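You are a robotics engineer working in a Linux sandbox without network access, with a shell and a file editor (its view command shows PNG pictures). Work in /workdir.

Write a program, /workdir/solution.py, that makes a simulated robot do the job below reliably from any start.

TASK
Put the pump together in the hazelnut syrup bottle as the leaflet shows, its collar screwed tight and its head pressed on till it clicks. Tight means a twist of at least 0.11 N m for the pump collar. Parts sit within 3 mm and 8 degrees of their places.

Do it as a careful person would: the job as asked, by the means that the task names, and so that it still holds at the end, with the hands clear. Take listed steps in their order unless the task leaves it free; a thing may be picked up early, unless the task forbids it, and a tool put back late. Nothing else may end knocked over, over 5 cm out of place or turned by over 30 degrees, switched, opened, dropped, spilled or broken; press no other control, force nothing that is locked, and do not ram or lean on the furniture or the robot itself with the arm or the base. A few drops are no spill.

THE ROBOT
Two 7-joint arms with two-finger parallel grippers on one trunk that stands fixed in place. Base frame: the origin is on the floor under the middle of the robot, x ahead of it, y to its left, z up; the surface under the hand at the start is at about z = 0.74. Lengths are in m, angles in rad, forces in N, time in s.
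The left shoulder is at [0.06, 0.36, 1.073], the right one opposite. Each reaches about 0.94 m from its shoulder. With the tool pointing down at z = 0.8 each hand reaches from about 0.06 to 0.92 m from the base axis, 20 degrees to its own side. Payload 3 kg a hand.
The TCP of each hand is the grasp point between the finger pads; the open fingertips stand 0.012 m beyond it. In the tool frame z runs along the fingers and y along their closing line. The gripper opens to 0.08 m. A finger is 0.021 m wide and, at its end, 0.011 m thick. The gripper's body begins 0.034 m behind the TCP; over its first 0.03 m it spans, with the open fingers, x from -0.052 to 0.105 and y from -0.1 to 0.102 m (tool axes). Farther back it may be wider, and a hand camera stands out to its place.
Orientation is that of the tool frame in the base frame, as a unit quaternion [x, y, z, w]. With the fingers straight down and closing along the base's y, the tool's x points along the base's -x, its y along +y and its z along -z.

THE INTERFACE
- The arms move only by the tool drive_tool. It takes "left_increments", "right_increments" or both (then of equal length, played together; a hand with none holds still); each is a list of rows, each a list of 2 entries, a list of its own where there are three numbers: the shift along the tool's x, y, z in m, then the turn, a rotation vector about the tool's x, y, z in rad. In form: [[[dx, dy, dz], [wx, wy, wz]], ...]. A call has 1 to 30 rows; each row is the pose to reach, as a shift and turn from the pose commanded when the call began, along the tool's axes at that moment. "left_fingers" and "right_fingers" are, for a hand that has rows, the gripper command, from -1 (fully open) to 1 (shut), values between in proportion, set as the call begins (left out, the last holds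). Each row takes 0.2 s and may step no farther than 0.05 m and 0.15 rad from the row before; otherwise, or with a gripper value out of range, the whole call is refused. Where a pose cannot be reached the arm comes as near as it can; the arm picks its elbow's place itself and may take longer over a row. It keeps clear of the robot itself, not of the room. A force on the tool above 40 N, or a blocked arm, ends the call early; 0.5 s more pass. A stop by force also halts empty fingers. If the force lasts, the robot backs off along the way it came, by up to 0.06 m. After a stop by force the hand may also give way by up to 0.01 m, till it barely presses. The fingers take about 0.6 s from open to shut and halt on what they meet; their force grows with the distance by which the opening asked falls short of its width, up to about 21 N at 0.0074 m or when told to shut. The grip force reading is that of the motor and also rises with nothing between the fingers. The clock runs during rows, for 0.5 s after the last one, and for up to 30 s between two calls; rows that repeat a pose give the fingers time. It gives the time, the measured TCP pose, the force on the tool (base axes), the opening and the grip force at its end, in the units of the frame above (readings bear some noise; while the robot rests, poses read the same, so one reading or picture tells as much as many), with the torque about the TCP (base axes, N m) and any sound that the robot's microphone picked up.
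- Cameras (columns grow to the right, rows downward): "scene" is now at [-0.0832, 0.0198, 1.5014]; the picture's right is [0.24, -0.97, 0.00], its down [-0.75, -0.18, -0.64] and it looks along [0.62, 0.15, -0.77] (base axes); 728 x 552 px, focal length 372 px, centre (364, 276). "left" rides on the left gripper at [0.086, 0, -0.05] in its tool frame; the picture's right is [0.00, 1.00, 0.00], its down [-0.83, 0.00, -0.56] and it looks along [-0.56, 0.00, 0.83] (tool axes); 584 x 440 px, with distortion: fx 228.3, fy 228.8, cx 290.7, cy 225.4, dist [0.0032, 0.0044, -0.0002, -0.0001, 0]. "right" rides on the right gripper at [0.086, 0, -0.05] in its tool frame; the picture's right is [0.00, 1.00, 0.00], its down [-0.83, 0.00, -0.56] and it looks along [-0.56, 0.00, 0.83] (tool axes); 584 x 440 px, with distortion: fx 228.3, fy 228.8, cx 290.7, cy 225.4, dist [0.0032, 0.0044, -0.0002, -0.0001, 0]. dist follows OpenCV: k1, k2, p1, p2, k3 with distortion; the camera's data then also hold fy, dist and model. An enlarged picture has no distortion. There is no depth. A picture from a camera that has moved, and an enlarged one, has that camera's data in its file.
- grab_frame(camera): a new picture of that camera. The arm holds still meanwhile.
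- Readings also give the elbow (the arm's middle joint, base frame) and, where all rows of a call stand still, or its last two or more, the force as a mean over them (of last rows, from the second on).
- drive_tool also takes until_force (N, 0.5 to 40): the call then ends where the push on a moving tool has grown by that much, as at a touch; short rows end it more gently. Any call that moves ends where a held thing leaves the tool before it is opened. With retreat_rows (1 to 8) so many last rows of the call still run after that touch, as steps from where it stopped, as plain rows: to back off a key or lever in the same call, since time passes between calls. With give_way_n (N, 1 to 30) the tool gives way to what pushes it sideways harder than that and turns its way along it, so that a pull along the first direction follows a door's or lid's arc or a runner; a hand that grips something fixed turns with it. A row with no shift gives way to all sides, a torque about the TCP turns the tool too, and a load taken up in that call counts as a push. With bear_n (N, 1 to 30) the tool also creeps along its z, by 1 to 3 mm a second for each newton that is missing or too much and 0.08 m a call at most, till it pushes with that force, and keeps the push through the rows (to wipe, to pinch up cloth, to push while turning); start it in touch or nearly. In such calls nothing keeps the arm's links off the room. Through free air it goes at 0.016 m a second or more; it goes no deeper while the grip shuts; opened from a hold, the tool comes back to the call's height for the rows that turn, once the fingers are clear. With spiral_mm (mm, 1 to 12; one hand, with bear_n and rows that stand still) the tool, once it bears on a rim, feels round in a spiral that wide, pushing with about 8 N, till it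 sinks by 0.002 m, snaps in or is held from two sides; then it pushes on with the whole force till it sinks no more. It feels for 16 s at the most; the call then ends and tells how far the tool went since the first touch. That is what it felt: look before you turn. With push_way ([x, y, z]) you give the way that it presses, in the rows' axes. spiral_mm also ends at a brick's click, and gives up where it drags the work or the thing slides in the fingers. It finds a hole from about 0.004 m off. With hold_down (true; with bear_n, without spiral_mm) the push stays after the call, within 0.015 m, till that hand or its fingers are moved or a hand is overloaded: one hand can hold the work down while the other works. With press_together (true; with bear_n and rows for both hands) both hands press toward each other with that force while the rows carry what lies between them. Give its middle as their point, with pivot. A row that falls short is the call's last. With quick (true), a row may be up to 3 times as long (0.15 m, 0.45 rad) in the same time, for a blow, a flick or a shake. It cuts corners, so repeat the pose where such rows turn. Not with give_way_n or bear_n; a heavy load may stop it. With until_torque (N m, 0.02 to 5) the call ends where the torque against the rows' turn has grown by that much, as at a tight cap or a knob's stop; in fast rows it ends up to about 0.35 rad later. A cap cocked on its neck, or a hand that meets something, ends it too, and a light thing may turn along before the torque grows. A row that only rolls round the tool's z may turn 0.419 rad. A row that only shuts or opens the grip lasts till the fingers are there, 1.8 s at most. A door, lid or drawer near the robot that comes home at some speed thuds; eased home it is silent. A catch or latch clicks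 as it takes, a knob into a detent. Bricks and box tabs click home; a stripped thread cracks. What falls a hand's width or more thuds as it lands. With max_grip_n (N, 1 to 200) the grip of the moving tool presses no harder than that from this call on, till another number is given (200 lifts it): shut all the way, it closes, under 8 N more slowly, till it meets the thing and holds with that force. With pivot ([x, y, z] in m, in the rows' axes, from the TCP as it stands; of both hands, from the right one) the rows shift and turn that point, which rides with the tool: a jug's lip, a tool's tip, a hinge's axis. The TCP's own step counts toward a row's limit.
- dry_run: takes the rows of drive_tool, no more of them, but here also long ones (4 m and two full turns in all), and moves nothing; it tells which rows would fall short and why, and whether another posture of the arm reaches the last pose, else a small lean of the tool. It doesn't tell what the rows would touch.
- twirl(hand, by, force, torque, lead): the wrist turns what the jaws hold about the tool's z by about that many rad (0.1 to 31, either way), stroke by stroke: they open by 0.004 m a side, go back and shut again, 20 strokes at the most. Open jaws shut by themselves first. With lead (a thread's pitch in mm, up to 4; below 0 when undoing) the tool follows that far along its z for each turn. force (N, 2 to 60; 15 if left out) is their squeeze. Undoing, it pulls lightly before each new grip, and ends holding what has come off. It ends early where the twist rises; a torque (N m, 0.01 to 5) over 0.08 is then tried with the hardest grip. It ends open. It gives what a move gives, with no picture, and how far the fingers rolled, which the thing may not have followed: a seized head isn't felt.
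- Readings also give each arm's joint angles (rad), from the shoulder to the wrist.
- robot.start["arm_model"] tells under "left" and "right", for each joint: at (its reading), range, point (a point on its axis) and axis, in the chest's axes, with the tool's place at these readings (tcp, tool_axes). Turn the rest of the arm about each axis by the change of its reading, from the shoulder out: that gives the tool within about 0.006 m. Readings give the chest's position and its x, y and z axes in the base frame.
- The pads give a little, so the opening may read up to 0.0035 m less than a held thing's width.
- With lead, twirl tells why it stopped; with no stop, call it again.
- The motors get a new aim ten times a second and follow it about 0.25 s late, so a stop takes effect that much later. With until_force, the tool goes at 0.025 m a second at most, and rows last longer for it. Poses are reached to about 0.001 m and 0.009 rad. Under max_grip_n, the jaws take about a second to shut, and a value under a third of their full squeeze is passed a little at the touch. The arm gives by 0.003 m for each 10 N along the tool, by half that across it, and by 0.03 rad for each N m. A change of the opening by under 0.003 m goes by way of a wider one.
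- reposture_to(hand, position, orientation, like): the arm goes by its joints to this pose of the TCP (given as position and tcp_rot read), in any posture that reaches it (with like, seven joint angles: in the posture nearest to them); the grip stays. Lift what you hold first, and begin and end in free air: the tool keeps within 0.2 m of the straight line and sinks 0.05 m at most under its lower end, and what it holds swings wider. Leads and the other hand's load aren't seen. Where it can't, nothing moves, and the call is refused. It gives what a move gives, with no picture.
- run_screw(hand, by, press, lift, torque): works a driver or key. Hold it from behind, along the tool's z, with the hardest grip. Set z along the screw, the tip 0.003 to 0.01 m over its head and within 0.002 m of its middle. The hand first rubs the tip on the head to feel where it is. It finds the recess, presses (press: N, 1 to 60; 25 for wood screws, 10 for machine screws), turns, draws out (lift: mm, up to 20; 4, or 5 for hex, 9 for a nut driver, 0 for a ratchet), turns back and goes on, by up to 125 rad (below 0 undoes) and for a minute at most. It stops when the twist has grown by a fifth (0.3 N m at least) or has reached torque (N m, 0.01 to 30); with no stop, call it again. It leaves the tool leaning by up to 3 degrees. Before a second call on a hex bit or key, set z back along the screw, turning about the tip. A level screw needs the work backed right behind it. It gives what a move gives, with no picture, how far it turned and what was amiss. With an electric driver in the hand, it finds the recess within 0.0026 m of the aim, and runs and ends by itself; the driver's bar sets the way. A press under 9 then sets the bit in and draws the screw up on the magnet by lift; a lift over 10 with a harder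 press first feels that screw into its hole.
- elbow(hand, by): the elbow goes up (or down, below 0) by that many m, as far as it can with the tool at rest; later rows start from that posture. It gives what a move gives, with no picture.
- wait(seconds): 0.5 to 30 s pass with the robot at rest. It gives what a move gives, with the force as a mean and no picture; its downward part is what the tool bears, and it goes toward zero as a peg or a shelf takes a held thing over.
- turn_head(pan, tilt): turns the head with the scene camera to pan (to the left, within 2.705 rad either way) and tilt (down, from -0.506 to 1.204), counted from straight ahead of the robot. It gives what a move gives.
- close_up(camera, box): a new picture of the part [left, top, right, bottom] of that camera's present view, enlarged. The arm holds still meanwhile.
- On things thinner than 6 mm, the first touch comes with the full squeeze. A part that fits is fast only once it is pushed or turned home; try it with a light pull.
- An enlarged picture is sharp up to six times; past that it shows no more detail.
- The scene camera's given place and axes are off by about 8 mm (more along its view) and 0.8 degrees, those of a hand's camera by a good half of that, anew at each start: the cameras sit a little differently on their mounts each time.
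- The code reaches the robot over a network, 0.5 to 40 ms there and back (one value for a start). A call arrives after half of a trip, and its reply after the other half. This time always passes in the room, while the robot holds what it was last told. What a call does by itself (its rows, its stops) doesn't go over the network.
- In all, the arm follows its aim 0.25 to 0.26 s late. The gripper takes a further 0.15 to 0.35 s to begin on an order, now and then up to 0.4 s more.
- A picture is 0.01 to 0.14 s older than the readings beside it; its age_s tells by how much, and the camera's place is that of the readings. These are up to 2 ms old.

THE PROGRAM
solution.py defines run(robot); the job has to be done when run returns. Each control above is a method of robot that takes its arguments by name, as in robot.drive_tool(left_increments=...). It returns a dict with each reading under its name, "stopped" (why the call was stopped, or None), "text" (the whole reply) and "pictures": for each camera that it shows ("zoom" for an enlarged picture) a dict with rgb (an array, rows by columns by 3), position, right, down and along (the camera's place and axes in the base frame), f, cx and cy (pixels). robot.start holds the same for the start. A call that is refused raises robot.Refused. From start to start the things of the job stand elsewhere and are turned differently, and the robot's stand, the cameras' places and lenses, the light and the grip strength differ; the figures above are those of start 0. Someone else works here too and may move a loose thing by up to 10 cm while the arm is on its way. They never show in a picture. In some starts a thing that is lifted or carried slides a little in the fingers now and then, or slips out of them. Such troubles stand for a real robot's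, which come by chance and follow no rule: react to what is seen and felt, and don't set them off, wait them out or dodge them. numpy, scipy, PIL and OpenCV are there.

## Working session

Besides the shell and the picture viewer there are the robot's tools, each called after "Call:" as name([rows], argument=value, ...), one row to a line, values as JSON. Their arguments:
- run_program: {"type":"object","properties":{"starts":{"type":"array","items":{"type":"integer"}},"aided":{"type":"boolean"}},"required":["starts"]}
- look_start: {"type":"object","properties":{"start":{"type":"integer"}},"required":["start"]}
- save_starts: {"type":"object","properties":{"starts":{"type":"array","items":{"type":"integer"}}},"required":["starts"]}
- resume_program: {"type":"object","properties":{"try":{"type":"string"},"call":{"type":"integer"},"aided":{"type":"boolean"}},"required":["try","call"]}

Start 0 reads:
time_s: 0.0
left_position: [0.5185, 0.2024, 1.0555]
left_tcp_rot: [0.001, 1.0, 0.0, 0.0]
left_ft_force: [0.1, 0.4, 0.8]
left_ft_torque: [0.01, -0.03, 0.01]
left_width: 0.0801
left_gripper_force: 0.1
left_joint angles: [0.239, -0.169, 0.089, 2.304, 0.017, 1.007, 0.316]
left_elbow: [0.0857, 0.3446, 1.3986]
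right_position: [0.5595, -0.2469, 1.0908]
right_tcp_rot: [0.0, 1.0, 0.0, 0.0]
right_ft_force: [-0.1, 0.1, -0.2]
right_ft_torque: [0.01, 0.01, -0.01]
right_width: 0.08
right_gripper_force: 0.1
right_joint angles: [0.131, -0.12, 0.089, 2.157, 0.012, 1.105, 0.213]
right_elbow: [0.1032, -0.3479, 1.3966]
chest position: [0.0002, 0.0, 1.073]
chest axes: [[1.0, 0.0, 0.0], [0.0, 1.0, 0.0], [0.0, 0.0, 1.0]]
head pan, tilt: [0.241, 0.881]
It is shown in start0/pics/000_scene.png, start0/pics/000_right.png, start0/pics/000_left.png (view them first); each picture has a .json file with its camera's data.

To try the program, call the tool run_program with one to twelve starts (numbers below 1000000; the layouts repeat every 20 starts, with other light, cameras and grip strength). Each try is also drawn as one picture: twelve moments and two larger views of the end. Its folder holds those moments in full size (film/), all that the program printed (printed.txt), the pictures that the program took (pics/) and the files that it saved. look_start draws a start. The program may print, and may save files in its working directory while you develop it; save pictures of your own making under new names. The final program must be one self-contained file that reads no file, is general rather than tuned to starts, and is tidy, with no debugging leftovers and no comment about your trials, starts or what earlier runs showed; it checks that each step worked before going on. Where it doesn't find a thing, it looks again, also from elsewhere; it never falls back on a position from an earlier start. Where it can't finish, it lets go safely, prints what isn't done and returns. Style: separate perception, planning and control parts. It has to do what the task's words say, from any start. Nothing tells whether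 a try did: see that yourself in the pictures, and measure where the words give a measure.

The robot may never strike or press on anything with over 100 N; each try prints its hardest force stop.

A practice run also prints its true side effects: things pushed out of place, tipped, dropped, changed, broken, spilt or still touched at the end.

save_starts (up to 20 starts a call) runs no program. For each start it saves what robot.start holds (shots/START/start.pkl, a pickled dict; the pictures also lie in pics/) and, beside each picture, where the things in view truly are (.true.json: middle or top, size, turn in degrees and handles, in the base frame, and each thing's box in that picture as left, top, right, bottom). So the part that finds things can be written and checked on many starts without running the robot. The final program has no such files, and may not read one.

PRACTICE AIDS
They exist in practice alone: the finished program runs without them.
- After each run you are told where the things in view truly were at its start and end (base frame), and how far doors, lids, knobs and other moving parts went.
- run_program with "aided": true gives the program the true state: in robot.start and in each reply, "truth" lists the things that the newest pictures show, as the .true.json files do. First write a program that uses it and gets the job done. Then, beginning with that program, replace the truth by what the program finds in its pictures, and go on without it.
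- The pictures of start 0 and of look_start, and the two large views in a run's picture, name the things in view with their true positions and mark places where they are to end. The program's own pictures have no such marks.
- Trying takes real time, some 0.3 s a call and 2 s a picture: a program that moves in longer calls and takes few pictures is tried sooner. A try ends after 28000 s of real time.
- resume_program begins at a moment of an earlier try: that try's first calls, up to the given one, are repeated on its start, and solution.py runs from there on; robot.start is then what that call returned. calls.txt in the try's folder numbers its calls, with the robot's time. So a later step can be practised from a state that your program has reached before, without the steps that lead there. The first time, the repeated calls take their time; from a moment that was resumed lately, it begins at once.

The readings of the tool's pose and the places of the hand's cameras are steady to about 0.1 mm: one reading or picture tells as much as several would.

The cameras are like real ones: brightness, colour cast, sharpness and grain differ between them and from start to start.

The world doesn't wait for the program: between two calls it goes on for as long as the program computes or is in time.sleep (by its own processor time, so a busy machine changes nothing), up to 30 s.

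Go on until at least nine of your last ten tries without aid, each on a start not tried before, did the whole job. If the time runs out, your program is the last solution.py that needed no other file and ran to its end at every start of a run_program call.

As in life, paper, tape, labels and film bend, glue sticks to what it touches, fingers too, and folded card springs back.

```bash
cd /workdir; ls -laR . | head -50; nproc; free -g; python3 -V; python3 -c "import numpy, scipy, cv2, PIL; print(numpy.__version__, scipy.__version__, cv2.__version__, PIL.__version__)"; pip list 2>/dev/null
```

```text
.:
total 16
drwxr-xr-x  4 agent agent 4096 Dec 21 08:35 .
drwxr-xr-x 22 root  root  4096 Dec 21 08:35 ..
drwxr-xr-x  2 agent agent 4096 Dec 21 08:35 pics
drwxr-xr-x  3 agent agent 4096 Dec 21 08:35 start0

./pics:
total 8
drwxr-xr-x 2 agent agent 4096 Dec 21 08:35 .
drwxr-xr-x 4 agent agent 4096 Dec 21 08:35 ..

./start0:
total 12
drwxr-xr-x 3 agent agent 4096 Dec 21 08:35 .
drwxr-xr-x 4 agent agent 4096 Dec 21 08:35 ..
drwxr-xr-x 2 agent agent 4096 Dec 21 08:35 pics

./start0/pics:
total 1144
drwxr-xr-x 2 agent agent   4096 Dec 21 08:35 .
drwxr-xr-x 3 agent agent   4096 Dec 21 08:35 ..
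-rw-r--r-- 1 agent agent    275 Jan  1  1970 000_left.json
-rw-r--r-- 1 agent agent 320166 Jan  1  1970 000_left.png
-rw-r--r-- 1 agent agent    274 Jan  1  1970 000_right.json
-rw-r--r-- 1 agent agent 326942 Jan  1  1970 000_right.png
-rw-r--r-- 1 agent agent    199 Jan  1  1970 000_scene.json
-rw-r--r-- 1 agent agent 496316 Jan  1  1970 000_scene.png
2
               total        used        free      shared  buff/cache   available
Mem:               3           0           3           0           0           3
Swap:              0           0           0
Python 3.13.15
2.3.5 1.16.1 4.12.0 12.3.0
```

View /workdir/start0/pics/000_scene.png

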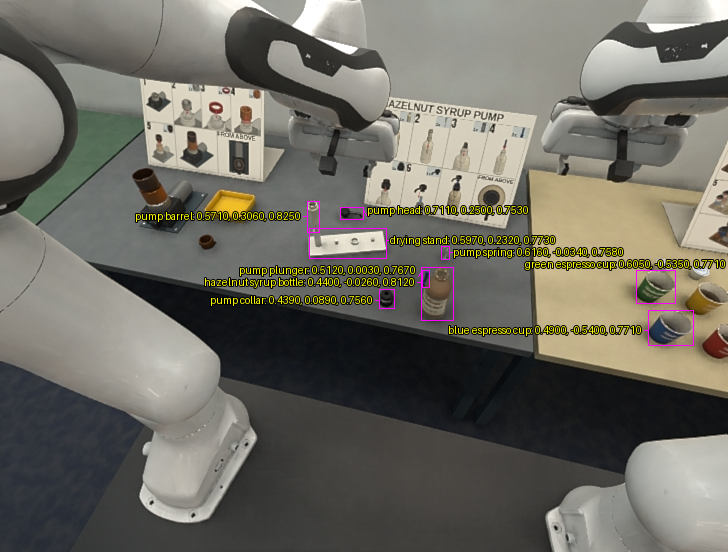

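View /workdir/start0/pics/000_right.png

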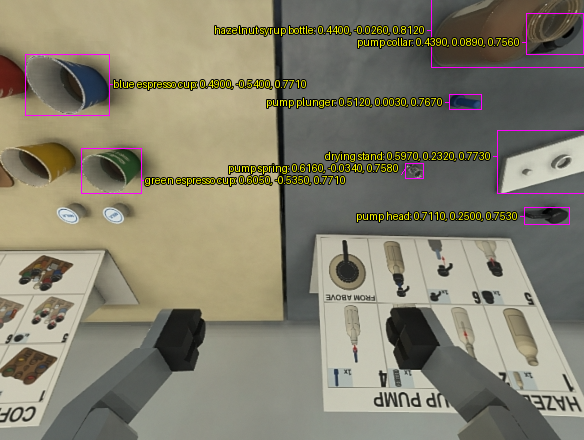

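View /workdir/start0/pics/000_left.png

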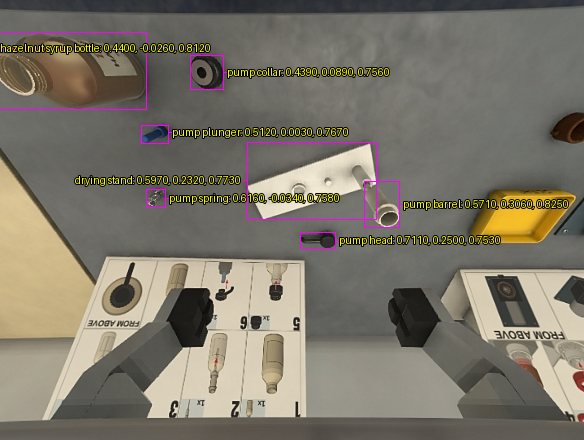

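Call:
save_starts(starts=[0,1,2,3,4,5,6,7,8,9,10,11,12,13,14,15,16,17,18,19])

```text
shots/0: start.pkl, pics/000_scene.true.json, pics/000_right.true.json, pics/000_left.true.json
shots/1: start.pkl, pics/000_scene.true.json, pics/000_right.true.json, pics/000_left.true.json
shots/2: start.pkl, pics/000_scene.true.json, pics/000_right.true.json, pics/000_left.true.json
shots/3: start.pkl, pics/000_scene.true.json, pics/000_right.true.json, pics/000_left.true.json
shots/4: start.pkl, pics/000_scene.true.json, pics/000_right.true.json, pics/000_left.true.json
shots/5: start.pkl, pics/000_scene.true.json, pics/000_right.true.json, pics/000_left.true.json
shots/6: start.pkl, pics/000_scene.true.json, pics/000_right.true.json, pics/000_left.true.json
shots/7: start.pkl, pics/000_scene.true.json, pics/000_right.true.json, pics/000_left.true.json
shots/8: start.pkl, pics/000_scene.true.json, pics/000_right.true.json, pics/000_left.true.json
shots/9: start.pkl, pics/000_scene.true.json, pics/000_right.true.json, pics/000_left.true.json
shots/10: start.pkl, pics/000_scene.true.json, pics/000_right.true.json, pics/000_left.true.json
shots/11: start.pkl, pics/000_scene.true.json, pics/000_right.true.json, pics/000_left.true.json
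shots/12: start.pkl, pics/000_scene.true.json, pics/000_right.true.json, pics/000_left.true.json
shots/13: start.pkl, pics/000_scene.true.json, pics/000_right.true.json, pics/000_left.true.json
shots/14: start.pkl, pics/000_scene.true.json, pics/000_right.true.json, pics/000_left.true.json
shots/15: start.pkl, pics/000_scene.true.json, pics/000_right.true.json, pics/000_left.true.json
shots/16: start.pkl, pics/000_scene.true.json, pics/000_right.true.json, pics/000_left.true.json
shots/17: start.pkl, pics/000_scene.true.json, pics/000_right.true.json, pics/000_left.true.json
shots/18: start.pkl, pics/000_scene.true.json, pics/000_right.true.json, pics/000_left.true.json
shots/19: start.pkl, pics/000_scene.true.json, pics/000_right.true.json, pics/000_left.true.json
```

```bash
cd /workdir; cat start0/pics/*.json; ls -R shots | head -40
```

```text
{"position": [0.4331, 0.2027, 1.1066], "right": [-0.0006, 1.0, -0.0007], "down": [0.8274, 0.0009, 0.5617], "along": [0.5617, -0.0002, -0.8274], "f": 228.3, "cx": 290.7, "cy": 225.4, "fy": 228.8, "dist": [0.0032, 0.0044, -0.0002, -0.0001, 0], "model": "radial", "age_s": 0.02}{"position": [0.4733, -0.2471, 1.1415], "right": [-0.0019, 1.0, -0.0011], "down": [0.827, 0.0021, 0.5623], "along": [0.5623, 0.0002, -0.827], "f": 228.3, "cx": 290.7, "cy": 225.4, "fy": 228.8, "dist": [0.0032, 0.0044, -0.0002, -0.0001, 0], "model": "radial", "age_s": 0.023}{"position": [-0.0832, 0.0198, 1.5014], "right": [0.2381, -0.9712, 0.0], "down": [-0.7497, -0.1838, -0.6358], "along": [0.6175, 0.1514, -0.7719], "f": 372.4, "cx": 364.0, "cy": 276.0, "age_s": 0.021}shots:
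0
1
10
11
12
13
14
15
16
17
18
19
2
3
4
5
6
7
8
9

shots/0:
pics
start.pkl

shots/0/pics:
000_left.json
000_left.png
000_left.true.json
000_right.json
000_right.png
000_right.true.json
000_scene.json
000_scene.png
000_scene.true.json

shots/1:
pics
start.pkl
```

```bash
cd /workdir; cat shots/0/pics/000_scene.true.json; echo; python3 -c "
import pickle
d=pickle.load(open('shots/0/start.pkl','rb'))
for k,v in d.items():
    if k=='pictures':
        for c,p in v.items(): print(c,{a:(b if a!='rgb' else b.shape) for a,b in p.items()})
    else: print(k,repr(v))
"
python3 -c "
from PIL import Image
for g in range(4):
    W=Image.new('RGB',(728*2,552*3))
    for i in range(5):
        W.paste(Image.open(f'shots/{g*5+i}/pics/000_scene.png'),((i%2)*728,(i//2)*552))
    W.save(f'pics/m{g}.png')
"
```

```text
{"time_s": 0.0, "things": [{"name": "hazelnut syrup bottle", "centre": [0.44, -0.026, 0.812], "size": [0.059, 0.059, 0.145], "yaw": -110.0, "tilt": 0, "foot_top_z": [0.74, 0.885], "box": [421, 267, 453, 320]}, {"name": "pump barrel", "centre": [0.571, 0.306, 0.825], "size": [0.026, 0.026, 0.146], "yaw": -70.0, "tilt": 0, "foot_top_z": [0.752, 0.898], "box": [307, 201, 319, 232]}, {"name": "pump spring", "centre": [0.616, -0.034, 0.758], "size": [0.014, 0.015, 0.036], "yaw": 75.0, "tilt": 0, "foot_top_z": [0.74, 0.776], "box": [441, 246, 449, 259]}, {"name": "pump plunger", "centre": [0.512, 0.003, 0.767], "size": [0.016, 0.016, 0.054], "yaw": -142.0, "tilt": 0, "foot_top_z": [0.74, 0.794], "box": [422, 270, 429, 287]}, {"name": "pump collar", "centre": [0.439, 0.089, 0.756], "size": [0.036, 0.036, 0.033], "yaw": 132.0, "tilt": 0, "foot_top_z": [0.74, 0.773], "box": [379, 289, 394, 308]}, {"name": "pump head", "centre": [0.711, 0.25, 0.753], "size": [0.03, 0.069, 0.026], "yaw":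 1.0, "tilt": 0, "foot_top_z": [0.74, 0.766], "box": [340, 207, 363, 219]}, {"name": "drying stand", "centre": [0.597, 0.232, 0.773], "size": [0.21, 0.072, 0.067], "yaw": -70.0, "tilt": 0, "foot_top_z": [0.74, 0.807], "box": [309, 228, 386, 258]}, {"name": "green espresso cup", "centre": [0.605, -0.535, 0.771], "size": [0.06, 0.06, 0.062], "yaw": -110.0, "tilt": 0, "foot_top_z": [0.74, 0.802], "box": [636, 270, 675, 303]}, {"name": "blue espresso cup", "centre": [0.49, -0.54, 0.771], "size": [0.06, 0.06, 0.062], "yaw": -85.0, "tilt": 0, "foot_top_z": [0.74, 0.802], "box": [648, 310, 693, 345]}]}
stopped None
text 'time_s: 0.0\nleft_position: [0.5185, 0.2024, 1.0555]\nleft_tcp_rot: [0.001, 1.0, 0.0, 0.0]\nleft_ft_force: [0.1, 0.4, 0.8]\nleft_ft_torque: [0.01, -0.03, 0.01]\nleft_width: 0.0801\nleft_gripper_force: 0.1\nleft_joint angles: [0.239, -0.169, 0.089, 2.304, 0.017, 1.007, 0.316]\nleft_elbow: [0.0857, 0.3446, 1.3986]\nright_position: [0.5595, -0.2469, 1.0908]\nright_tcp_rot: [0.0, 1.0, 0.0, 0.0]\nright_ft_force: [-0.1, 0.1, -0.2]\nright_ft_torque: [0.01, 0.01, -0.01]\nright_width: 0.08\nright_gripper_force: 0.1\nright_joint angles: [0.131, -0.12, 0.089, 2.157, 0.012, 1.105, 0.213]\nright_elbow: [0.1032, -0.3479, 1.3966]\nchest position: [0.0002, 0.0, 1.073]\nchest axes: [[1.0, 0.0, 0.0], [0.0, 1.0, 0.0], [0.0, 0.0, 1.0]]\nhead pan, tilt: [0.241, 0.881]'
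time_s 0.0
left_position [0.5185, 0.2024, 1.0555]
left_tcp_rot [0.001, 1.0, 0.0, 0.0]
left_ft_force [0.1, 0.4, 0.8]
left_ft_torque [0.01, -0.03, 0.01]
left_width 0.0801
left_gripper_force 0.1
left_joint angles [0.239, -0.169, 0.089, 2.304, 0.017, 1.007, 0.316]
left_elbow [0.0857, 0.3446, 1.3986]
right_position [0.5595, -0.2469, 1.0908]
right_tcp_rot [0.0, 1.0, 0.0, 0.0]
right_ft_force [-0.1, 0.1, -0.2]
right_ft_torque [0.01, 0.01, -0.01]
right_width 0.08
right_gripper_force 0.1
right_joint angles [0.131, -0.12, 0.089, 2.157, 0.012, 1.105, 0.213]
right_elbow [0.1032, -0.3479, 1.3966]
chest position [0.0002, 0.0, 1.073]
chest axes [[1.0, 0.0, 0.0], [0.0, 1.0, 0.0], [0.0, 0.0, 1.0]]
head pan, tilt [0.241, 0.881]
scene {'position': array([-0.0832,  0.0198,  1.5014]), 'right': array([ 0.2381, -0.9712,  0.    ]), 'down': array([-0.7497, -0.1838, -0.6358]), 'along': array([ 0.6175,  0.1514, -0.7719]), 'f': 372.4, 'cx': 364.0, 'cy': 276.0, 'age_s': 0.021, 'rgb': (552, 728, 3)}
right {'position': array([ 0.4733, -0.2471,  1.1415]), 'right': array([-0.0019,  1.    , -0.0011]), 'down': array([0.827 , 0.0021, 0.5623]), 'along': array([ 5.623e-01,  2.000e-04, -8.270e-01]), 'f': 228.3, 'cx': 290.7, 'cy': 225.4, 'fy': 228.8, 'dist': array([ 0.0032,  0.0044, -0.0002, -0.0001,  0.    ]), 'model': 'radial', 'age_s': 0.023, 'rgb': (440, 584, 3)}
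left {'position': array([0.4331, 0.2027, 1.1066]), 'right': array([-6.e-04,  1.e+00, -7.e-04]), 'down': array([0.8274, 0.0009, 0.5617]), 'along': array([ 5.617e-01, -2.000e-04, -8.274e-01]), 'f': 228.3, 'cx': 290.7, 'cy': 225.4, 'fy': 228.8, 'dist': array([ 0.0032,  0.0044, -0.0002, -0.0001,  0.    ]), 'model': 'radial', 'age_s': 0.02, 'rgb': (440, 584, 3)}
arm_model {'left': {'at': [0.23928, -0.1686, 0.08884, 2.30349, 0.01763, 1.00688, 0.31608], 'range': [[-2.86234, 2.86234], [-1.72788, 1.72788], [-2.86234, 2.86234], [0.10472, 3.03687], [-2.86234, 2.86234], [-0.57596, 3.12414], [-3.64774, 2.07694]], 'point': [[0.06, 0.36, 0.0], [0.06, 0.36, 0.0], [0.0085, 0.3726, 0.3115], [0.0854, 0.3463, 0.3253], [0.4351, 0.2299, 0.1895], [0.4351, 0.2299, 0.1895], [0.5186, 0.2024, 0.0824]], 'axis': [[0.0, 0.0, -1.0], [0.2369, 0.9715, 0.0], [0.163, -0.0398, -0.9858], [0.321, 0.947, 0.0149], [-0.8025, 0.2636, 0.5352], [0.3121, 0.9501, 0.0], [0.0008, -0.0003, 1.0]], 'slides': [False, False, False, False, False, False, False], 'tcp': [0.5186, 0.2025, -0.0176], 'tool_axes': [[-1.0, 0.0014, 0.0008], [0.0014, 1.0, 0.0003], [-0.0008, 0.0003, -1.0]]}, 'right': {'at': [0.13073, -0.12078, 0.08849, 2.15723, 0.01204, 1.10479, 0.2131], 'range': [[-2.86234, 2.86234], [-1.72788, 1.72788], [-2.86234, 2.86234], [0.10472, 3.03687], [-2.86234, 2.86234], [-0.57596, 3.12414], [-3.64774, 2.07694]], 'point': [[0.06, -0.36, 0.0], [0.06, -0.36, 0.0], [0.0222, -0.365, 0.3137], [0.1022, -0.3471, 0.3236], [0.4735, -0.2657, 0.2247], [0.4735, -0.2657, 0.2247], [0.5595, -0.2471, 0.1177]], 'axis': [[0.0, 0.0, 1.0], [-0.1303, 0.9915, 0.0], [-0.1195, -0.0157, 0.9927], [-0.2169, 0.9761, -0.0107], [0.8731, 0.1891, -0.4494], [-0.2116, 0.9774, 0.0001], [-0.0001, 0.0, -1.0]], 'slides': [False, False, False, False, False, False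, False], 'tcp': [0.5595, -0.2471, 0.0177], 'tool_axes': [[-1.0, -0.0001, 0.0001], [-0.0001, 1.0, 0.0], [-0.0001, 0.0, -1.0]]}}
```

View /workdir/pics/m0.png

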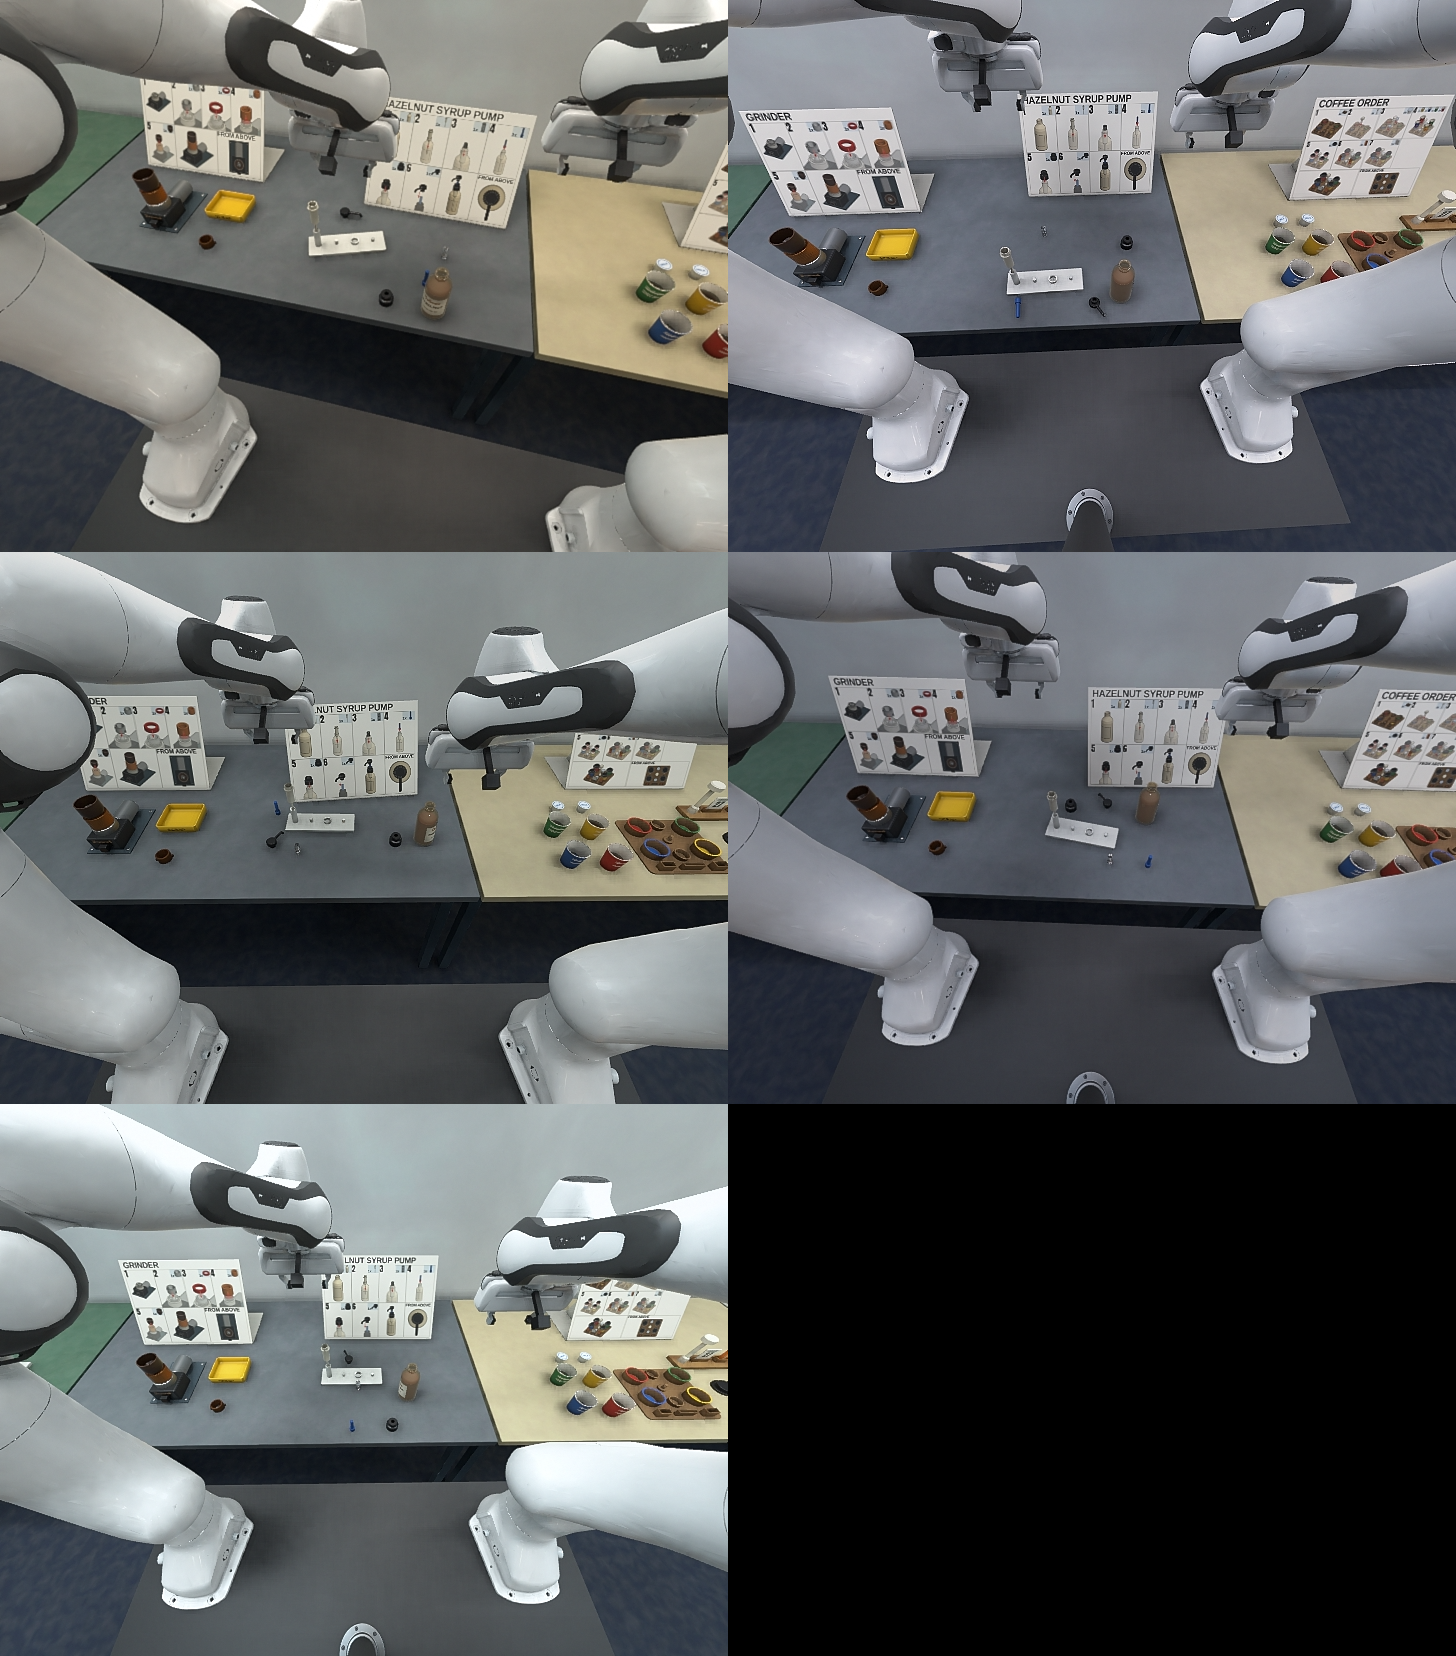

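```bash
cd /workdir; cat > tab.py <<'E'
import json,pickle,sys
for s in range(20):
    T={}
    for c in ['scene','left','right']:
        for t in json.load(open(f'shots/{s}/pics/000_{c}.true.json'))['things']: T[t['name']]=t
    d=pickle.load(open(f'shots/{s}/start.pkl','rb'))
    print('---',s,d['left_position'],d['right_position'],d['chest position'],d['head pan, tilt'])
    for n,t in T.items():
        if 'cup' in n: continue
        print('  %-22s'%n,t['centre'],t['size'],t['yaw'],t['tilt'],t['foot_top_z'], {k:v for k,v in t.items() if k not in('name','centre','size','yaw','tilt','foot_top_z','box')} or '')
E
python3 tab.py
```

```text
--- 0 [0.5185, 0.2024, 1.0555] [0.5595, -0.2469, 1.0908] [0.0002, 0.0, 1.073] [0.241, 0.881]
  hazelnut syrup bottle  [0.44, -0.026, 0.812] [0.059, 0.059, 0.145] -110.0 0 [0.74, 0.885] 
  pump barrel            [0.571, 0.306, 0.825] [0.026, 0.026, 0.146] -70.0 0 [0.752, 0.898] 
  pump spring            [0.616, -0.034, 0.758] [0.014, 0.015, 0.036] 75.0 0 [0.74, 0.776] 
  pump plunger           [0.512, 0.003, 0.767] [0.016, 0.016, 0.054] -142.0 0 [0.74, 0.794] 
  pump collar            [0.439, 0.089, 0.756] [0.036, 0.036, 0.033] 132.0 0 [0.74, 0.773] 
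  pump head              [0.711, 0.25, 0.753] [0.03, 0.069, 0.026] 1.0 0 [0.74, 0.766] 
  drying stand           [0.597, 0.232, 0.773] [0.21, 0.072, 0.067] -70.0 0 [0.74, 0.807] 
--- 1 [0.5732, 0.1621, 1.1286] [0.5292, -0.3065, 1.0578] [0.0, -0.0001, 1.073] [-0.037, 1.002]
  hazelnut syrup bottle  [0.318, -0.104, 0.812] [0.059, 0.059, 0.145] 59.0 0 [0.74, 0.885] 
  pump barrel            [0.361, 0.18, 0.825] [0.026, 0.026, 0.146] -88.0 0 [0.752, 0.898] 
  pump spring            [0.539, 0.111, 0.758] [0.014, 0.015, 0.036] 110.0 0 [0.74, 0.776] 
  pump plunger           [0.285, 0.172, 0.747] [0.016, 0.016, 0.054] 93.0 94 [0.736, 0.758] 
  pump collar            [0.487, -0.14, 0.756] [0.036, 0.036, 0.033] 113.0 0 [0.74, 0.773] 
  pump head              [0.274, -0.042, 0.753] [0.03, 0.069, 0.026] 122.0 180 [0.74, 0.765] 
  pump leaflet           [0.805, -0.039, 0.873] [0.42, 0.193, 0.265] -90.0 0 [0.74, 1.005] 
  drying stand           [0.364, 0.102, 0.773] [0.21, 0.072, 0.067] -88.0 0 [0.74, 0.807] 
  milk portion           [0.55, -0.635, 0.753] [0.036, 0.036, 0.026] -60.0 0 [0.74, 0.766] 
--- 2 [0.6214, 0.2082, 1.0627] [0.48, -0.2279, 1.0573] [0.0, 0.0, 1.0729] [0.005, 0.817]
  hazelnut syrup bottle  [0.58, -0.184, 0.812] [0.059, 0.059, 0.145] -25.0 0 [0.74, 0.885] 
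  pump barrel            [0.646, 0.207, 0.825] [0.026, 0.026, 0.146] -91.0 0 [0.752, 0.898] 
  pump spring            [0.531, 0.186, 0.758] [0.014, 0.015, 0.036] -109.0 0 [0.74, 0.776] 
  pump plunger           [0.69, 0.269, 0.767] [0.016, 0.016, 0.054] -15.0 0 [0.74, 0.794] 
  pump collar            [0.567, -0.099, 0.756] [0.036, 0.036, 0.033] -93.0 0 [0.74, 0.773] 
  pump head              [0.572, 0.255, 0.753] [0.03, 0.069, 0.026] 60.0 0 [0.74, 0.766] 
  drying stand           [0.644, 0.129, 0.773] [0.21, 0.072, 0.067] -91.0 0 [0.74, 0.807] 
  pump leaflet           [0.854, 0.027, 0.873] [0.42, 0.193, 0.265] -85.0 0 [0.74, 1.005] 
--- 3 [0.5849, 0.2002, 1.0965] [0.5388, -0.3513, 1.0441] [-0.0001, -0.0001, 1.073] [0.045, 0.949]
  hazelnut syrup bottle  [0.504, -0.141, 0.812] [0.059, 0.059, 0.145] 47.0 0 [0.74, 0.885] 
  pump barrel            [0.449, 0.127, 0.825] [0.026, 0.026, 0.146] -101.0 0 [0.752, 0.898] 
  pump spring            [0.339, -0.033, 0.758] [0.014, 0.015, 0.036] 17.0 0 [0.74, 0.776] 
  pump plunger           [0.333, -0.139, 0.767] [0.016, 0.016, 0.054] 126.0 0 [0.74, 0.794] 
  pump collar            [0.531, 0.092, 0.756] [0.036, 0.036, 0.033] -128.0 0 [0.74, 0.773] 
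  pump head              [0.558, -0.013, 0.753] [0.03, 0.069, 0.026] 125.0 0 [0.74, 0.766] 
  pump leaflet           [0.726, -0.165, 0.873] [0.42, 0.193, 0.265] -88.0 0 [0.74, 1.005] 
  drying stand           [0.435, 0.051, 0.773] [0.21, 0.072, 0.067] -101.0 0 [0.74, 0.807] 
  scrap tray             [0.51, 0.46, 0.754] [0.12, 0.1, 0.028] -90.0 0 [0.74, 0.768] 
--- 4 [0.5673, 0.1357, 1.0888] [0.4426, -0.3654, 1.0676] [0.0001, -0.0001, 1.0728] [-0.01, 0.92]
  hazelnut syrup bottle  [0.455, -0.155, 0.812] [0.059, 0.059, 0.145] 175.0 0 [0.74, 0.885] 
  pump barrel            [0.53, 0.108, 0.825] [0.026, 0.026, 0.146] -90.0 0 [0.752, 0.898] 
  pump spring            [0.483, 0.008, 0.758] [0.014, 0.015, 0.036] -4.0 0 [0.74, 0.776] 
  pump plunger           [0.325, 0.026, 0.767] [0.016, 0.016, 0.054] 144.0 0 [0.74, 0.794] 
  pump collar            [0.334, -0.096, 0.756] [0.036, 0.036, 0.033] 15.0 0 [0.74, 0.773] 
  pump head              [0.621, 0.049, 0.753] [0.03, 0.069, 0.026] 111.0 0 [0.74, 0.766] 
  drying stand           [0.53, 0.03, 0.773] [0.21, 0.072, 0.067] -90.0 0 [0.74, 0.807] 
  pump leaflet           [0.818, -0.071, 0.873] [0.42, 0.193, 0.265] -91.0 0 [0.74, 1.005] 
--- 5 [0.545, 0.3923, 1.0827] [0.547, -0.129, 1.1134] [0.0002, 0.0001, 1.073] [0.106, 0.85]
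  hazelnut syrup bottle  [0.487, 0.125, 0.812] [0.059, 0.059, 0.145] -175.0 0 [0.74, 0.885] 
  pump barrel            [0.593, 0.218, 0.825] [0.026, 0.026, 0.146] -91.0 0 [0.752, 0.898] 
  pump spring            [0.66, 0.042, 0.758] [0.014, 0.015, 0.036] -27.0 0 [0.74, 0.776] 
  pump plunger           [0.443, -0.031, 0.767] [0.016, 0.016, 0.054] 4.0 0 [0.74, 0.794] 
  pump collar            [0.463, 0.209, 0.756] [0.036, 0.036, 0.033] 60.0 0 [0.74, 0.773] 
  pump head              [0.653, 0.157, 0.753] [0.03, 0.069, 0.026] -25.0 0 [0.74, 0.766] 
  scrap tray             [0.61, 0.56, 0.754] [0.12, 0.1, 0.028] -90.0 0 [0.74, 0.768] 
  worn burr              [0.46, 0.56, 0.752] [0.046, 0.037, 0.024] -70.0 0 [0.74, 0.764] 
  bean funnel            [0.53, 0.73, 0.873] [0.055, 0.055, 0.052] -90.0 0 [0.847, 0.899] 
  drying stand           [0.593, 0.14, 0.773] [0.21, 0.072, 0.067] -91.0 0 [0.74, 0.807] 
  pump leaflet           [0.873, -0.03, 0.873] [0.42, 0.193, 0.265] -82.0 0 [0.74, 1.005] 
--- 6 [0.5619, 0.3816, 1.1302] [0.6294, -0.196, 1.1192] [-0.0002, -0.0001, 1.073] [0.066, 0.918]
  hazelnut syrup bottle  [0.391, -0.079, 0.812] [0.059, 0.059, 0.145] 172.0 0 [0.74, 0.885] 
  pump barrel            [0.585, 0.035, 0.825] [0.026, 0.026, 0.146] -101.0 0 [0.752, 0.898] 
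  pump spring            [0.311, 0.162, 0.758] [0.014, 0.015, 0.036] 168.0 0 [0.74, 0.776] 
  pump plunger           [0.476, -0.15, 0.767] [0.016, 0.016, 0.054] -31.0 0 [0.74, 0.794] 
  pump collar            [0.452, 0.203, 0.756] [0.036, 0.036, 0.033] -46.0 0 [0.74, 0.773] 
  pump head              [0.299, 0.079, 0.753] [0.03, 0.069, 0.026] 178.0 0 [0.74, 0.766] 
  pump leaflet           [0.782, -0.027, 0.873] [0.42, 0.193, 0.265] -92.0 0 [0.74, 1.005] 
  scrap tray             [0.51, 0.51, 0.754] [0.12, 0.1, 0.028] -90.0 0 [0.74, 0.768] 
  drying stand           [0.57, -0.042, 0.773] [0.21, 0.072, 0.067] -101.0 0 [0.74, 0.807] 
  bean funnel            [0.43, 0.68, 0.873] [0.055, 0.055, 0.052] -90.0 0 [0.847, 0.899] 
  worn burr              [0.36, 0.51, 0.752] [0.046, 0.037, 0.024] -70.0 0 [0.74, 0.764] 
--- 7 [0.6749, 0.1838, 1.0607] [0.5839, -0.3499, 1.1331] [0.0, 0.0001, 1.073] [-0.012, 0.88]
  hazelnut syrup bottle  [0.5, -0.182, 0.812] [0.059, 0.059, 0.145] 170.0 0 [0.74, 0.885] 
  pump barrel            [0.544, 0.064, 0.825] [0.026, 0.026, 0.146] -57.0 0 [0.752, 0.898] 
  pump spring            [0.4, 0.038, 0.758] [0.014, 0.015, 0.036] 72.0 0 [0.74, 0.776] 
  pump plunger           [0.459, 0.099, 0.767] [0.016, 0.016, 0.054] 1.0 0 [0.74, 0.794] 
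  pump collar            [0.45, 0.007, 0.756] [0.036, 0.036, 0.033] 24.0 0 [0.74, 0.773] 
  pump head              [0.635, -0.021, 0.765] [0.03, 0.069, 0.026] -139.0 0 [0.752, 0.777] 
  drying stand           [0.587, -0.001, 0.773] [0.21, 0.072, 0.067] -57.0 0 [0.74, 0.807] 
  scrap tray             [0.61, 0.46, 0.754] [0.12, 0.1, 0.028] -90.0 0 [0.74, 0.768] 
--- 8 [0.4652, 0.2743, 1.1214] [0.5132, -0.1285, 1.1346] [-0.0001, 0.0, 1.0731] [0.072, 0.871]
  hazelnut syrup bottle  [0.531, -0.113, 0.812] [0.059, 0.059, 0.145] -32.0 0 [0.74, 0.885] 
  pump barrel            [0.588, 0.153, 0.825] [0.026, 0.026, 0.146] -98.0 0 [0.752, 0.898] 
  pump spring            [0.624, 0.231, 0.758] [0.014, 0.015, 0.036] -178.0 0 [0.74, 0.776] 
  pump plunger           [0.41, 0.067, 0.767] [0.016, 0.016, 0.054] 11.0 0 [0.74, 0.794] 
  pump collar            [0.398, 0.248, 0.756] [0.036, 0.036, 0.033] -177.0 0 [0.74, 0.773] 
  pump head              [0.422, 0.142, 0.753] [0.03, 0.069, 0.026] -40.0 0 [0.74, 0.766] 
  drying stand           [0.577, 0.075, 0.773] [0.21, 0.072, 0.067] -98.0 0 [0.74, 0.807] 
  worn burr              [0.46, 0.51, 0.752] [0.046, 0.037, 0.024] -70.0 0 [0.74, 0.764] 
  pump leaflet           [0.826, -0.077, 0.873] [0.42, 0.193, 0.265] -86.0 0 [0.74, 1.005] 
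--- 9 [0.4863, 0.2728, 1.1175] [0.586, -0.1921, 1.0464] [0.0002, -0.0, 1.073] [0.049, 0.833]
  hazelnut syrup bottle  [0.524, -0.117, 0.812] [0.059, 0.059, 0.145] 17.0 0 [0.74, 0.885] 
  pump barrel            [0.591, 0.128, 0.825] [0.026, 0.026, 0.146] -83.0 0 [0.752, 0.898] 
  pump spring            [0.657, 0.033, 0.747] [0.014, 0.015, 0.036] -83.0 90 [0.738, 0.757] 
  pump plunger           [0.672, 0.19, 0.767] [0.016, 0.016, 0.054] -136.0 0 [0.74, 0.794] 
  pump collar            [0.539, 0.256, 0.756] [0.036, 0.036, 0.033] 123.0 0 [0.74, 0.773] 
  pump head              [0.645, -0.123, 0.753] [0.03, 0.069, 0.026] 161.0 180 [0.74, 0.765] 
  drying stand           [0.6, 0.051, 0.773] [0.21, 0.072, 0.067] -83.0 0 [0.74, 0.807] 
  pump leaflet           [0.836, 0.069, 0.873] [0.42, 0.193, 0.265] -96.0 0 [0.74, 1.005] 
  worn burr              [0.46, 0.51, 0.752] [0.046, 0.037, 0.024] -70.0 0 [0.74, 0.764] 
--- 10 [0.5251, 0.1731, 1.0429] [0.517, -0.3794, 1.0506] [0.0001, -0.0002, 1.073] [-0.094, 1.1]
  hazelnut syrup bottle  [0.304, -0.064, 0.812] [0.059, 0.059, 0.145] 19.0 0 [0.74, 0.885] 
  pump barrel            [0.505, 0.161, 0.825] [0.026, 0.026, 0.146] -68.0 0 [0.752, 0.898] 
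  pump spring            [0.288, 0.03, 0.758] [0.014, 0.015, 0.036] 81.0 0 [0.74, 0.776] 
  pump plunger           [0.271, 0.133, 0.767] [0.016, 0.016, 0.054] 67.0 0 [0.74, 0.794] 
  pump collar            [0.45, -0.139, 0.756] [0.036, 0.036, 0.033] 122.0 0 [0.74, 0.773] 
  pump head              [0.372, 0.045, 0.753] [0.03, 0.069, 0.026] 123.0 0 [0.74, 0.766] 
  drying stand           [0.534, 0.089, 0.773] [0.21, 0.072, 0.067] -68.0 0 [0.74, 0.807] 
  milk portion           [0.55, -0.635, 0.753] [0.036, 0.036, 0.026] -60.0 0 [0.74, 0.766] 
  pump leaflet           [0.779, -0.053, 0.873] [0.42, 0.193, 0.265] -94.0 0 [0.74, 1.005] 
--- 11 [0.6514, 0.1252, 1.1002] [0.4334, -0.2768, 1.0666] [0.0001, 0.0001, 1.0731] [-0.063, 0.946]
  hazelnut syrup bottle  [0.409, -0.203, 0.812] [0.059, 0.059, 0.145] 158.0 0 [0.74, 0.885] 
  pump barrel            [0.448, 0.037, 0.825] [0.026, 0.026, 0.146] -76.0 0 [0.752, 0.898] 
  pump spring            [0.506, -0.15, 0.758] [0.014, 0.015, 0.036] 138.0 0 [0.74, 0.776] 
  pump plunger           [0.56, -0.102, 0.767] [0.016, 0.016, 0.054] -15.0 0 [0.74, 0.794] 
  pump collar            [0.489, 0.112, 0.756] [0.036, 0.036, 0.033] -120.0 0 [0.74, 0.773] 
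  pump head              [0.353, -0.047, 0.753] [0.03, 0.069, 0.026] -50.0 0 [0.74, 0.766] 
  pump leaflet           [0.754, -0.017, 0.873] [0.42, 0.193, 0.265] -80.0 0 [0.74, 1.005] 
  drying stand           [0.467, -0.039, 0.773] [0.21, 0.072, 0.067] -76.0 0 [0.74, 0.807] 
--- 12 [0.6144, 0.1359, 1.1359] [0.551, -0.3191, 1.0999] [-0.0002, 0.0, 1.0731] [0.002, 0.899]
  hazelnut syrup bottle  [0.495, -0.206, 0.812] [0.059, 0.059, 0.145] -6.0 0 [0.74, 0.885] 
  pump barrel            [0.616, -0.01, 0.825] [0.026, 0.026, 0.146] -79.0 0 [0.752, 0.898] 
  pump spring            [0.383, 0.128, 0.758] [0.014, 0.015, 0.036] 166.0 0 [0.74, 0.776] 
  pump plunger           [0.603, 0.078, 0.767] [0.016, 0.016, 0.054] 58.0 0 [0.74, 0.794] 
  pump collar            [0.366, -0.085, 0.756] [0.036, 0.036, 0.033] -47.0 0 [0.74, 0.773] 
  pump head              [0.611, 0.17, 0.753] [0.03, 0.069, 0.026] -179.0 0 [0.74, 0.766] 
  pump leaflet           [0.831, -0.048, 0.873] [0.42, 0.193, 0.265] -98.0 0 [0.74, 1.005] 
  drying stand           [0.631, -0.086, 0.773] [0.21, 0.072, 0.067] -79.0 0 [0.74, 0.807] 
--- 13 [0.5341, 0.1659, 1.0766] [0.5391, -0.2008, 1.0365] [0.0001, 0.0001, 1.0729] [0.068, 0.915]
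  hazelnut syrup bottle  [0.375, -0.004, 0.812] [0.059, 0.059, 0.145] -174.0 0 [0.74, 0.885] 
  pump barrel            [0.486, 0.094, 0.825] [0.026, 0.026, 0.146] -88.0 0 [0.752, 0.898] 
  pump spring            [0.447, -0.188, 0.758] [0.014, 0.015, 0.036] -150.0 0 [0.74, 0.776] 
  pump plunger           [0.397, -0.172, 0.767] [0.016, 0.016, 0.054] -48.0 0 [0.74, 0.794] 
  pump collar            [0.417, 0.184, 0.756] [0.036, 0.036, 0.033] 16.0 0 [0.74, 0.773] 
  pump head              [0.637, 0.001, 0.753] [0.03, 0.069, 0.026] 134.0 0 [0.74, 0.766] 
  drying stand           [0.489, 0.016, 0.773] [0.21, 0.072, 0.067] -88.0 0 [0.74, 0.807] 
  pump leaflet           [0.787, 0.012, 0.873] [0.42, 0.193, 0.265] -90.0 0 [0.74, 1.005] 
  scrap tray             [0.56, 0.46, 0.754] [0.12, 0.1, 0.028] -90.0 0 [0.74, 0.768] 
--- 14 [0.6024, 0.0787, 1.1248] [0.4475, -0.4983, 1.0708] [-0.0001, 0.0001, 1.0729] [-0.141, 0.862]
  hazelnut syrup bottle  [0.456, -0.218, 0.812] [0.059, 0.059, 0.145] -93.0 0 [0.74, 0.885] 
  pump barrel            [0.552, -0.042, 0.825] [0.026, 0.026, 0.146] -93.0 0 [0.752, 0.898] 
  pump spring            [0.482, -0.13, 0.758] [0.014, 0.015, 0.036] -92.0 0 [0.74, 0.776] 
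  pump plunger           [0.447, -0.15, 0.767] [0.016, 0.016, 0.054] 9.0 0 [0.74, 0.794] 
  pump collar            [0.648, -0.181, 0.756] [0.036, 0.036, 0.033] -6.0 0 [0.74, 0.773] 
  pump head              [0.486, 0.082, 0.753] [0.03, 0.069, 0.026] -63.0 0 [0.74, 0.766] 
  drying stand           [0.548, -0.12, 0.773] [0.21, 0.072, 0.067] -93.0 0 [0.74, 0.807] 
--- 15 [0.5881, 0.2118, 1.1375] [0.5762, -0.2761, 1.1114] [-0.0, -0.0, 1.0731] [-0.037, 1.04]
  hazelnut syrup bottle  [0.533, -0.1, 0.812] [0.059, 0.059, 0.145] 147.0 0 [0.74, 0.885] 
  pump barrel            [0.635, 0.106, 0.825] [0.026, 0.026, 0.146] -73.0 0 [0.752, 0.898] 
  pump spring            [0.429, -0.047, 0.758] [0.014, 0.015, 0.036] 140.0 0 [0.74, 0.776] 
  pump plunger           [0.692, -0.018, 0.779] [0.016, 0.016, 0.054] -28.0 0 [0.752, 0.806] 
  pump collar            [0.541, 0.205, 0.756] [0.036, 0.036, 0.033] -11.0 0 [0.74, 0.773] 
  pump head              [0.391, 0.048, 0.753] [0.03, 0.069, 0.026] -155.0 0 [0.74, 0.766] 
  drying stand           [0.658, 0.032, 0.773] [0.21, 0.072, 0.067] -73.0 0 [0.74, 0.807] 
  pump leaflet           [0.878, -0.102, 0.873] [0.42, 0.193, 0.265] -95.0 0 [0.74, 1.005] 
--- 16 [0.5655, 0.1757, 1.1084] [0.6087, -0.2466, 1.1136] [0.0, -0.0001, 1.0731] [0.012, 0.873]
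  hazelnut syrup bottle  [0.446, -0.13, 0.812] [0.059, 0.059, 0.145] 107.0 0 [0.74, 0.885] 
  pump barrel            [0.574, 0.067, 0.825] [0.026, 0.026, 0.146] -82.0 0 [0.752, 0.898] 
  pump spring            [0.523, 0.167, 0.758] [0.014, 0.015, 0.036] 176.0 0 [0.74, 0.776] 
  pump plunger           [0.508, -0.044, 0.767] [0.016, 0.016, 0.054] -127.0 0 [0.74, 0.794] 
  pump collar            [0.415, 0.007, 0.756] [0.036, 0.036, 0.033] 35.0 0 [0.74, 0.773] 
  pump head              [0.658, -0.003, 0.753] [0.03, 0.069, 0.026] 102.0 0 [0.74, 0.766] 
  drying stand           [0.585, -0.01, 0.773] [0.21, 0.072, 0.067] -82.0 0 [0.74, 0.807] 
  pump leaflet           [0.876, -0.081, 0.873] [0.42, 0.193, 0.265] -98.0 0 [0.74, 1.005] 
--- 17 [0.6382, 0.2162, 1.1108] [0.6473, -0.2146, 1.1365] [0.0001, 0.0, 1.0731] [-0.117, 0.885]
  hazelnut syrup bottle  [0.493, -0.122, 0.812] [0.059, 0.059, 0.145] -18.0 0 [0.74, 0.885] 
  pump barrel            [0.642, 0.123, 0.825] [0.026, 0.026, 0.146] -79.0 0 [0.752, 0.898] 
  pump spring            [0.688, 0.12, 0.758] [0.014, 0.015, 0.036] 44.0 0 [0.74, 0.776] 
  pump plunger           [0.647, -0.073, 0.767] [0.016, 0.016, 0.054] -87.0 0 [0.74, 0.794] 
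  pump collar            [0.489, 0.085, 0.756] [0.036, 0.036, 0.033] -6.0 0 [0.74, 0.773] 
  pump head              [0.47, -0.03, 0.753] [0.03, 0.069, 0.026] -156.0 0 [0.74, 0.766] 
  drying stand           [0.657, 0.046, 0.773] [0.21, 0.072, 0.067] -79.0 0 [0.74, 0.807] 
  pump leaflet           [0.917, 0.122, 0.873] [0.42, 0.193, 0.265] -91.0 0 [0.74, 1.005] 
--- 18 [0.4084, -0.0407, 1.086] [0.435, -0.4429, 1.035] [0.0002, -0.0, 1.0729] [-0.257, 0.876]
  hazelnut syrup bottle  [0.61, -0.26, 0.812] [0.059, 0.059, 0.145] -135.0 0 [0.74, 0.885] 
  pump barrel            [0.541, 0.019, 0.825] [0.026, 0.026, 0.146] -59.0 0 [0.752, 0.898] 
  pump spring            [0.483, -0.273, 0.758] [0.014, 0.015, 0.036] -84.0 0 [0.74, 0.776] 
  pump plunger           [0.376, -0.112, 0.767] [0.016, 0.016, 0.054] -117.0 0 [0.74, 0.794] 
  pump collar            [0.391, -0.256, 0.756] [0.036, 0.036, 0.033] -93.0 0 [0.74, 0.773] 
  pump head              [0.403, 0.038, 0.753] [0.03, 0.069, 0.026] 120.0 0 [0.74, 0.766] 
  drying stand           [0.581, -0.048, 0.773] [0.21, 0.072, 0.067] -59.0 0 [0.74, 0.807] 
--- 19 [0.66, 0.2067, 1.0684] [0.5258, -0.2347, 1.0943] [-0.0001, 0.0002, 1.073] [0.141, 0.934]
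  hazelnut syrup bottle  [0.4, -0.096, 0.812] [0.059, 0.059, 0.145] 53.0 0 [0.74, 0.885] 
  pump barrel            [0.472, 0.219, 0.825] [0.026, 0.026, 0.146] -92.0 0 [0.752, 0.898] 
  pump spring            [0.493, 0.125, 0.77] [0.014, 0.015, 0.036] -133.0 0 [0.752, 0.788] 
  pump plunger           [0.504, 0.173, 0.779] [0.016, 0.016, 0.054] 120.0 0 [0.752, 0.806] 
  pump collar            [0.547, -0.052, 0.756] [0.036, 0.036, 0.033] -89.0 0 [0.74, 0.773] 
  pump head              [0.583, 0.232, 0.753] [0.03, 0.069, 0.026] -85.0 0 [0.74, 0.766] 
  pump leaflet           [0.778, -0.013, 0.873] [0.42, 0.193, 0.265] -76.0 0 [0.74, 1.005] 
  drying stand           [0.47, 0.141, 0.773] [0.21, 0.072, 0.067] -92.0 0 [0.74, 0.807] 
```

Call:
look_start(start=1)

```text
time_s: 0.0
left_position: [0.5732, 0.1621, 1.1286]
left_tcp_rot: [0.0, 1.0, 0.0, 0.0]
left_ft_force: [0.1, -0.2, -0.6]
left_ft_torque: [0.03, -0.01, -0.01]
left_width: 0.08
left_gripper_force: 0.1
left_joint angles: [0.278, -0.028, 0.089, 1.953, 0.003, 1.216, 0.367]
left_elbow: [0.1259, 0.3341, 1.3921]
right_position: [0.5292, -0.3065, 1.0578]
right_tcp_rot: [0.0, 1.0, 0.0, 0.0]
right_ft_force: [-0.3, 0.5, 0.8]
right_ft_torque: [-0.02, -0.01, -0.02]
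right_width: 0.0801
right_gripper_force: 0.1
right_joint angles: [0.028, -0.209, 0.082, 2.34, 0.021, 1.011, 0.098]
right_elbow: [0.0754, -0.3526, 1.3997]
chest position: [0.0, -0.0001, 1.073]
chest axes: [[1.0, 0.0004, 0.0], [-0.0004, 1.0, 0.0], [0.0, 0.0, 1.0]]
head pan, tilt: [-0.037, 1.002]
pictures: runs/002_start1/pics/000_scene.png, runs/002_start1/pics/000_right.png, runs/002_start1/pics/000_left.png
```

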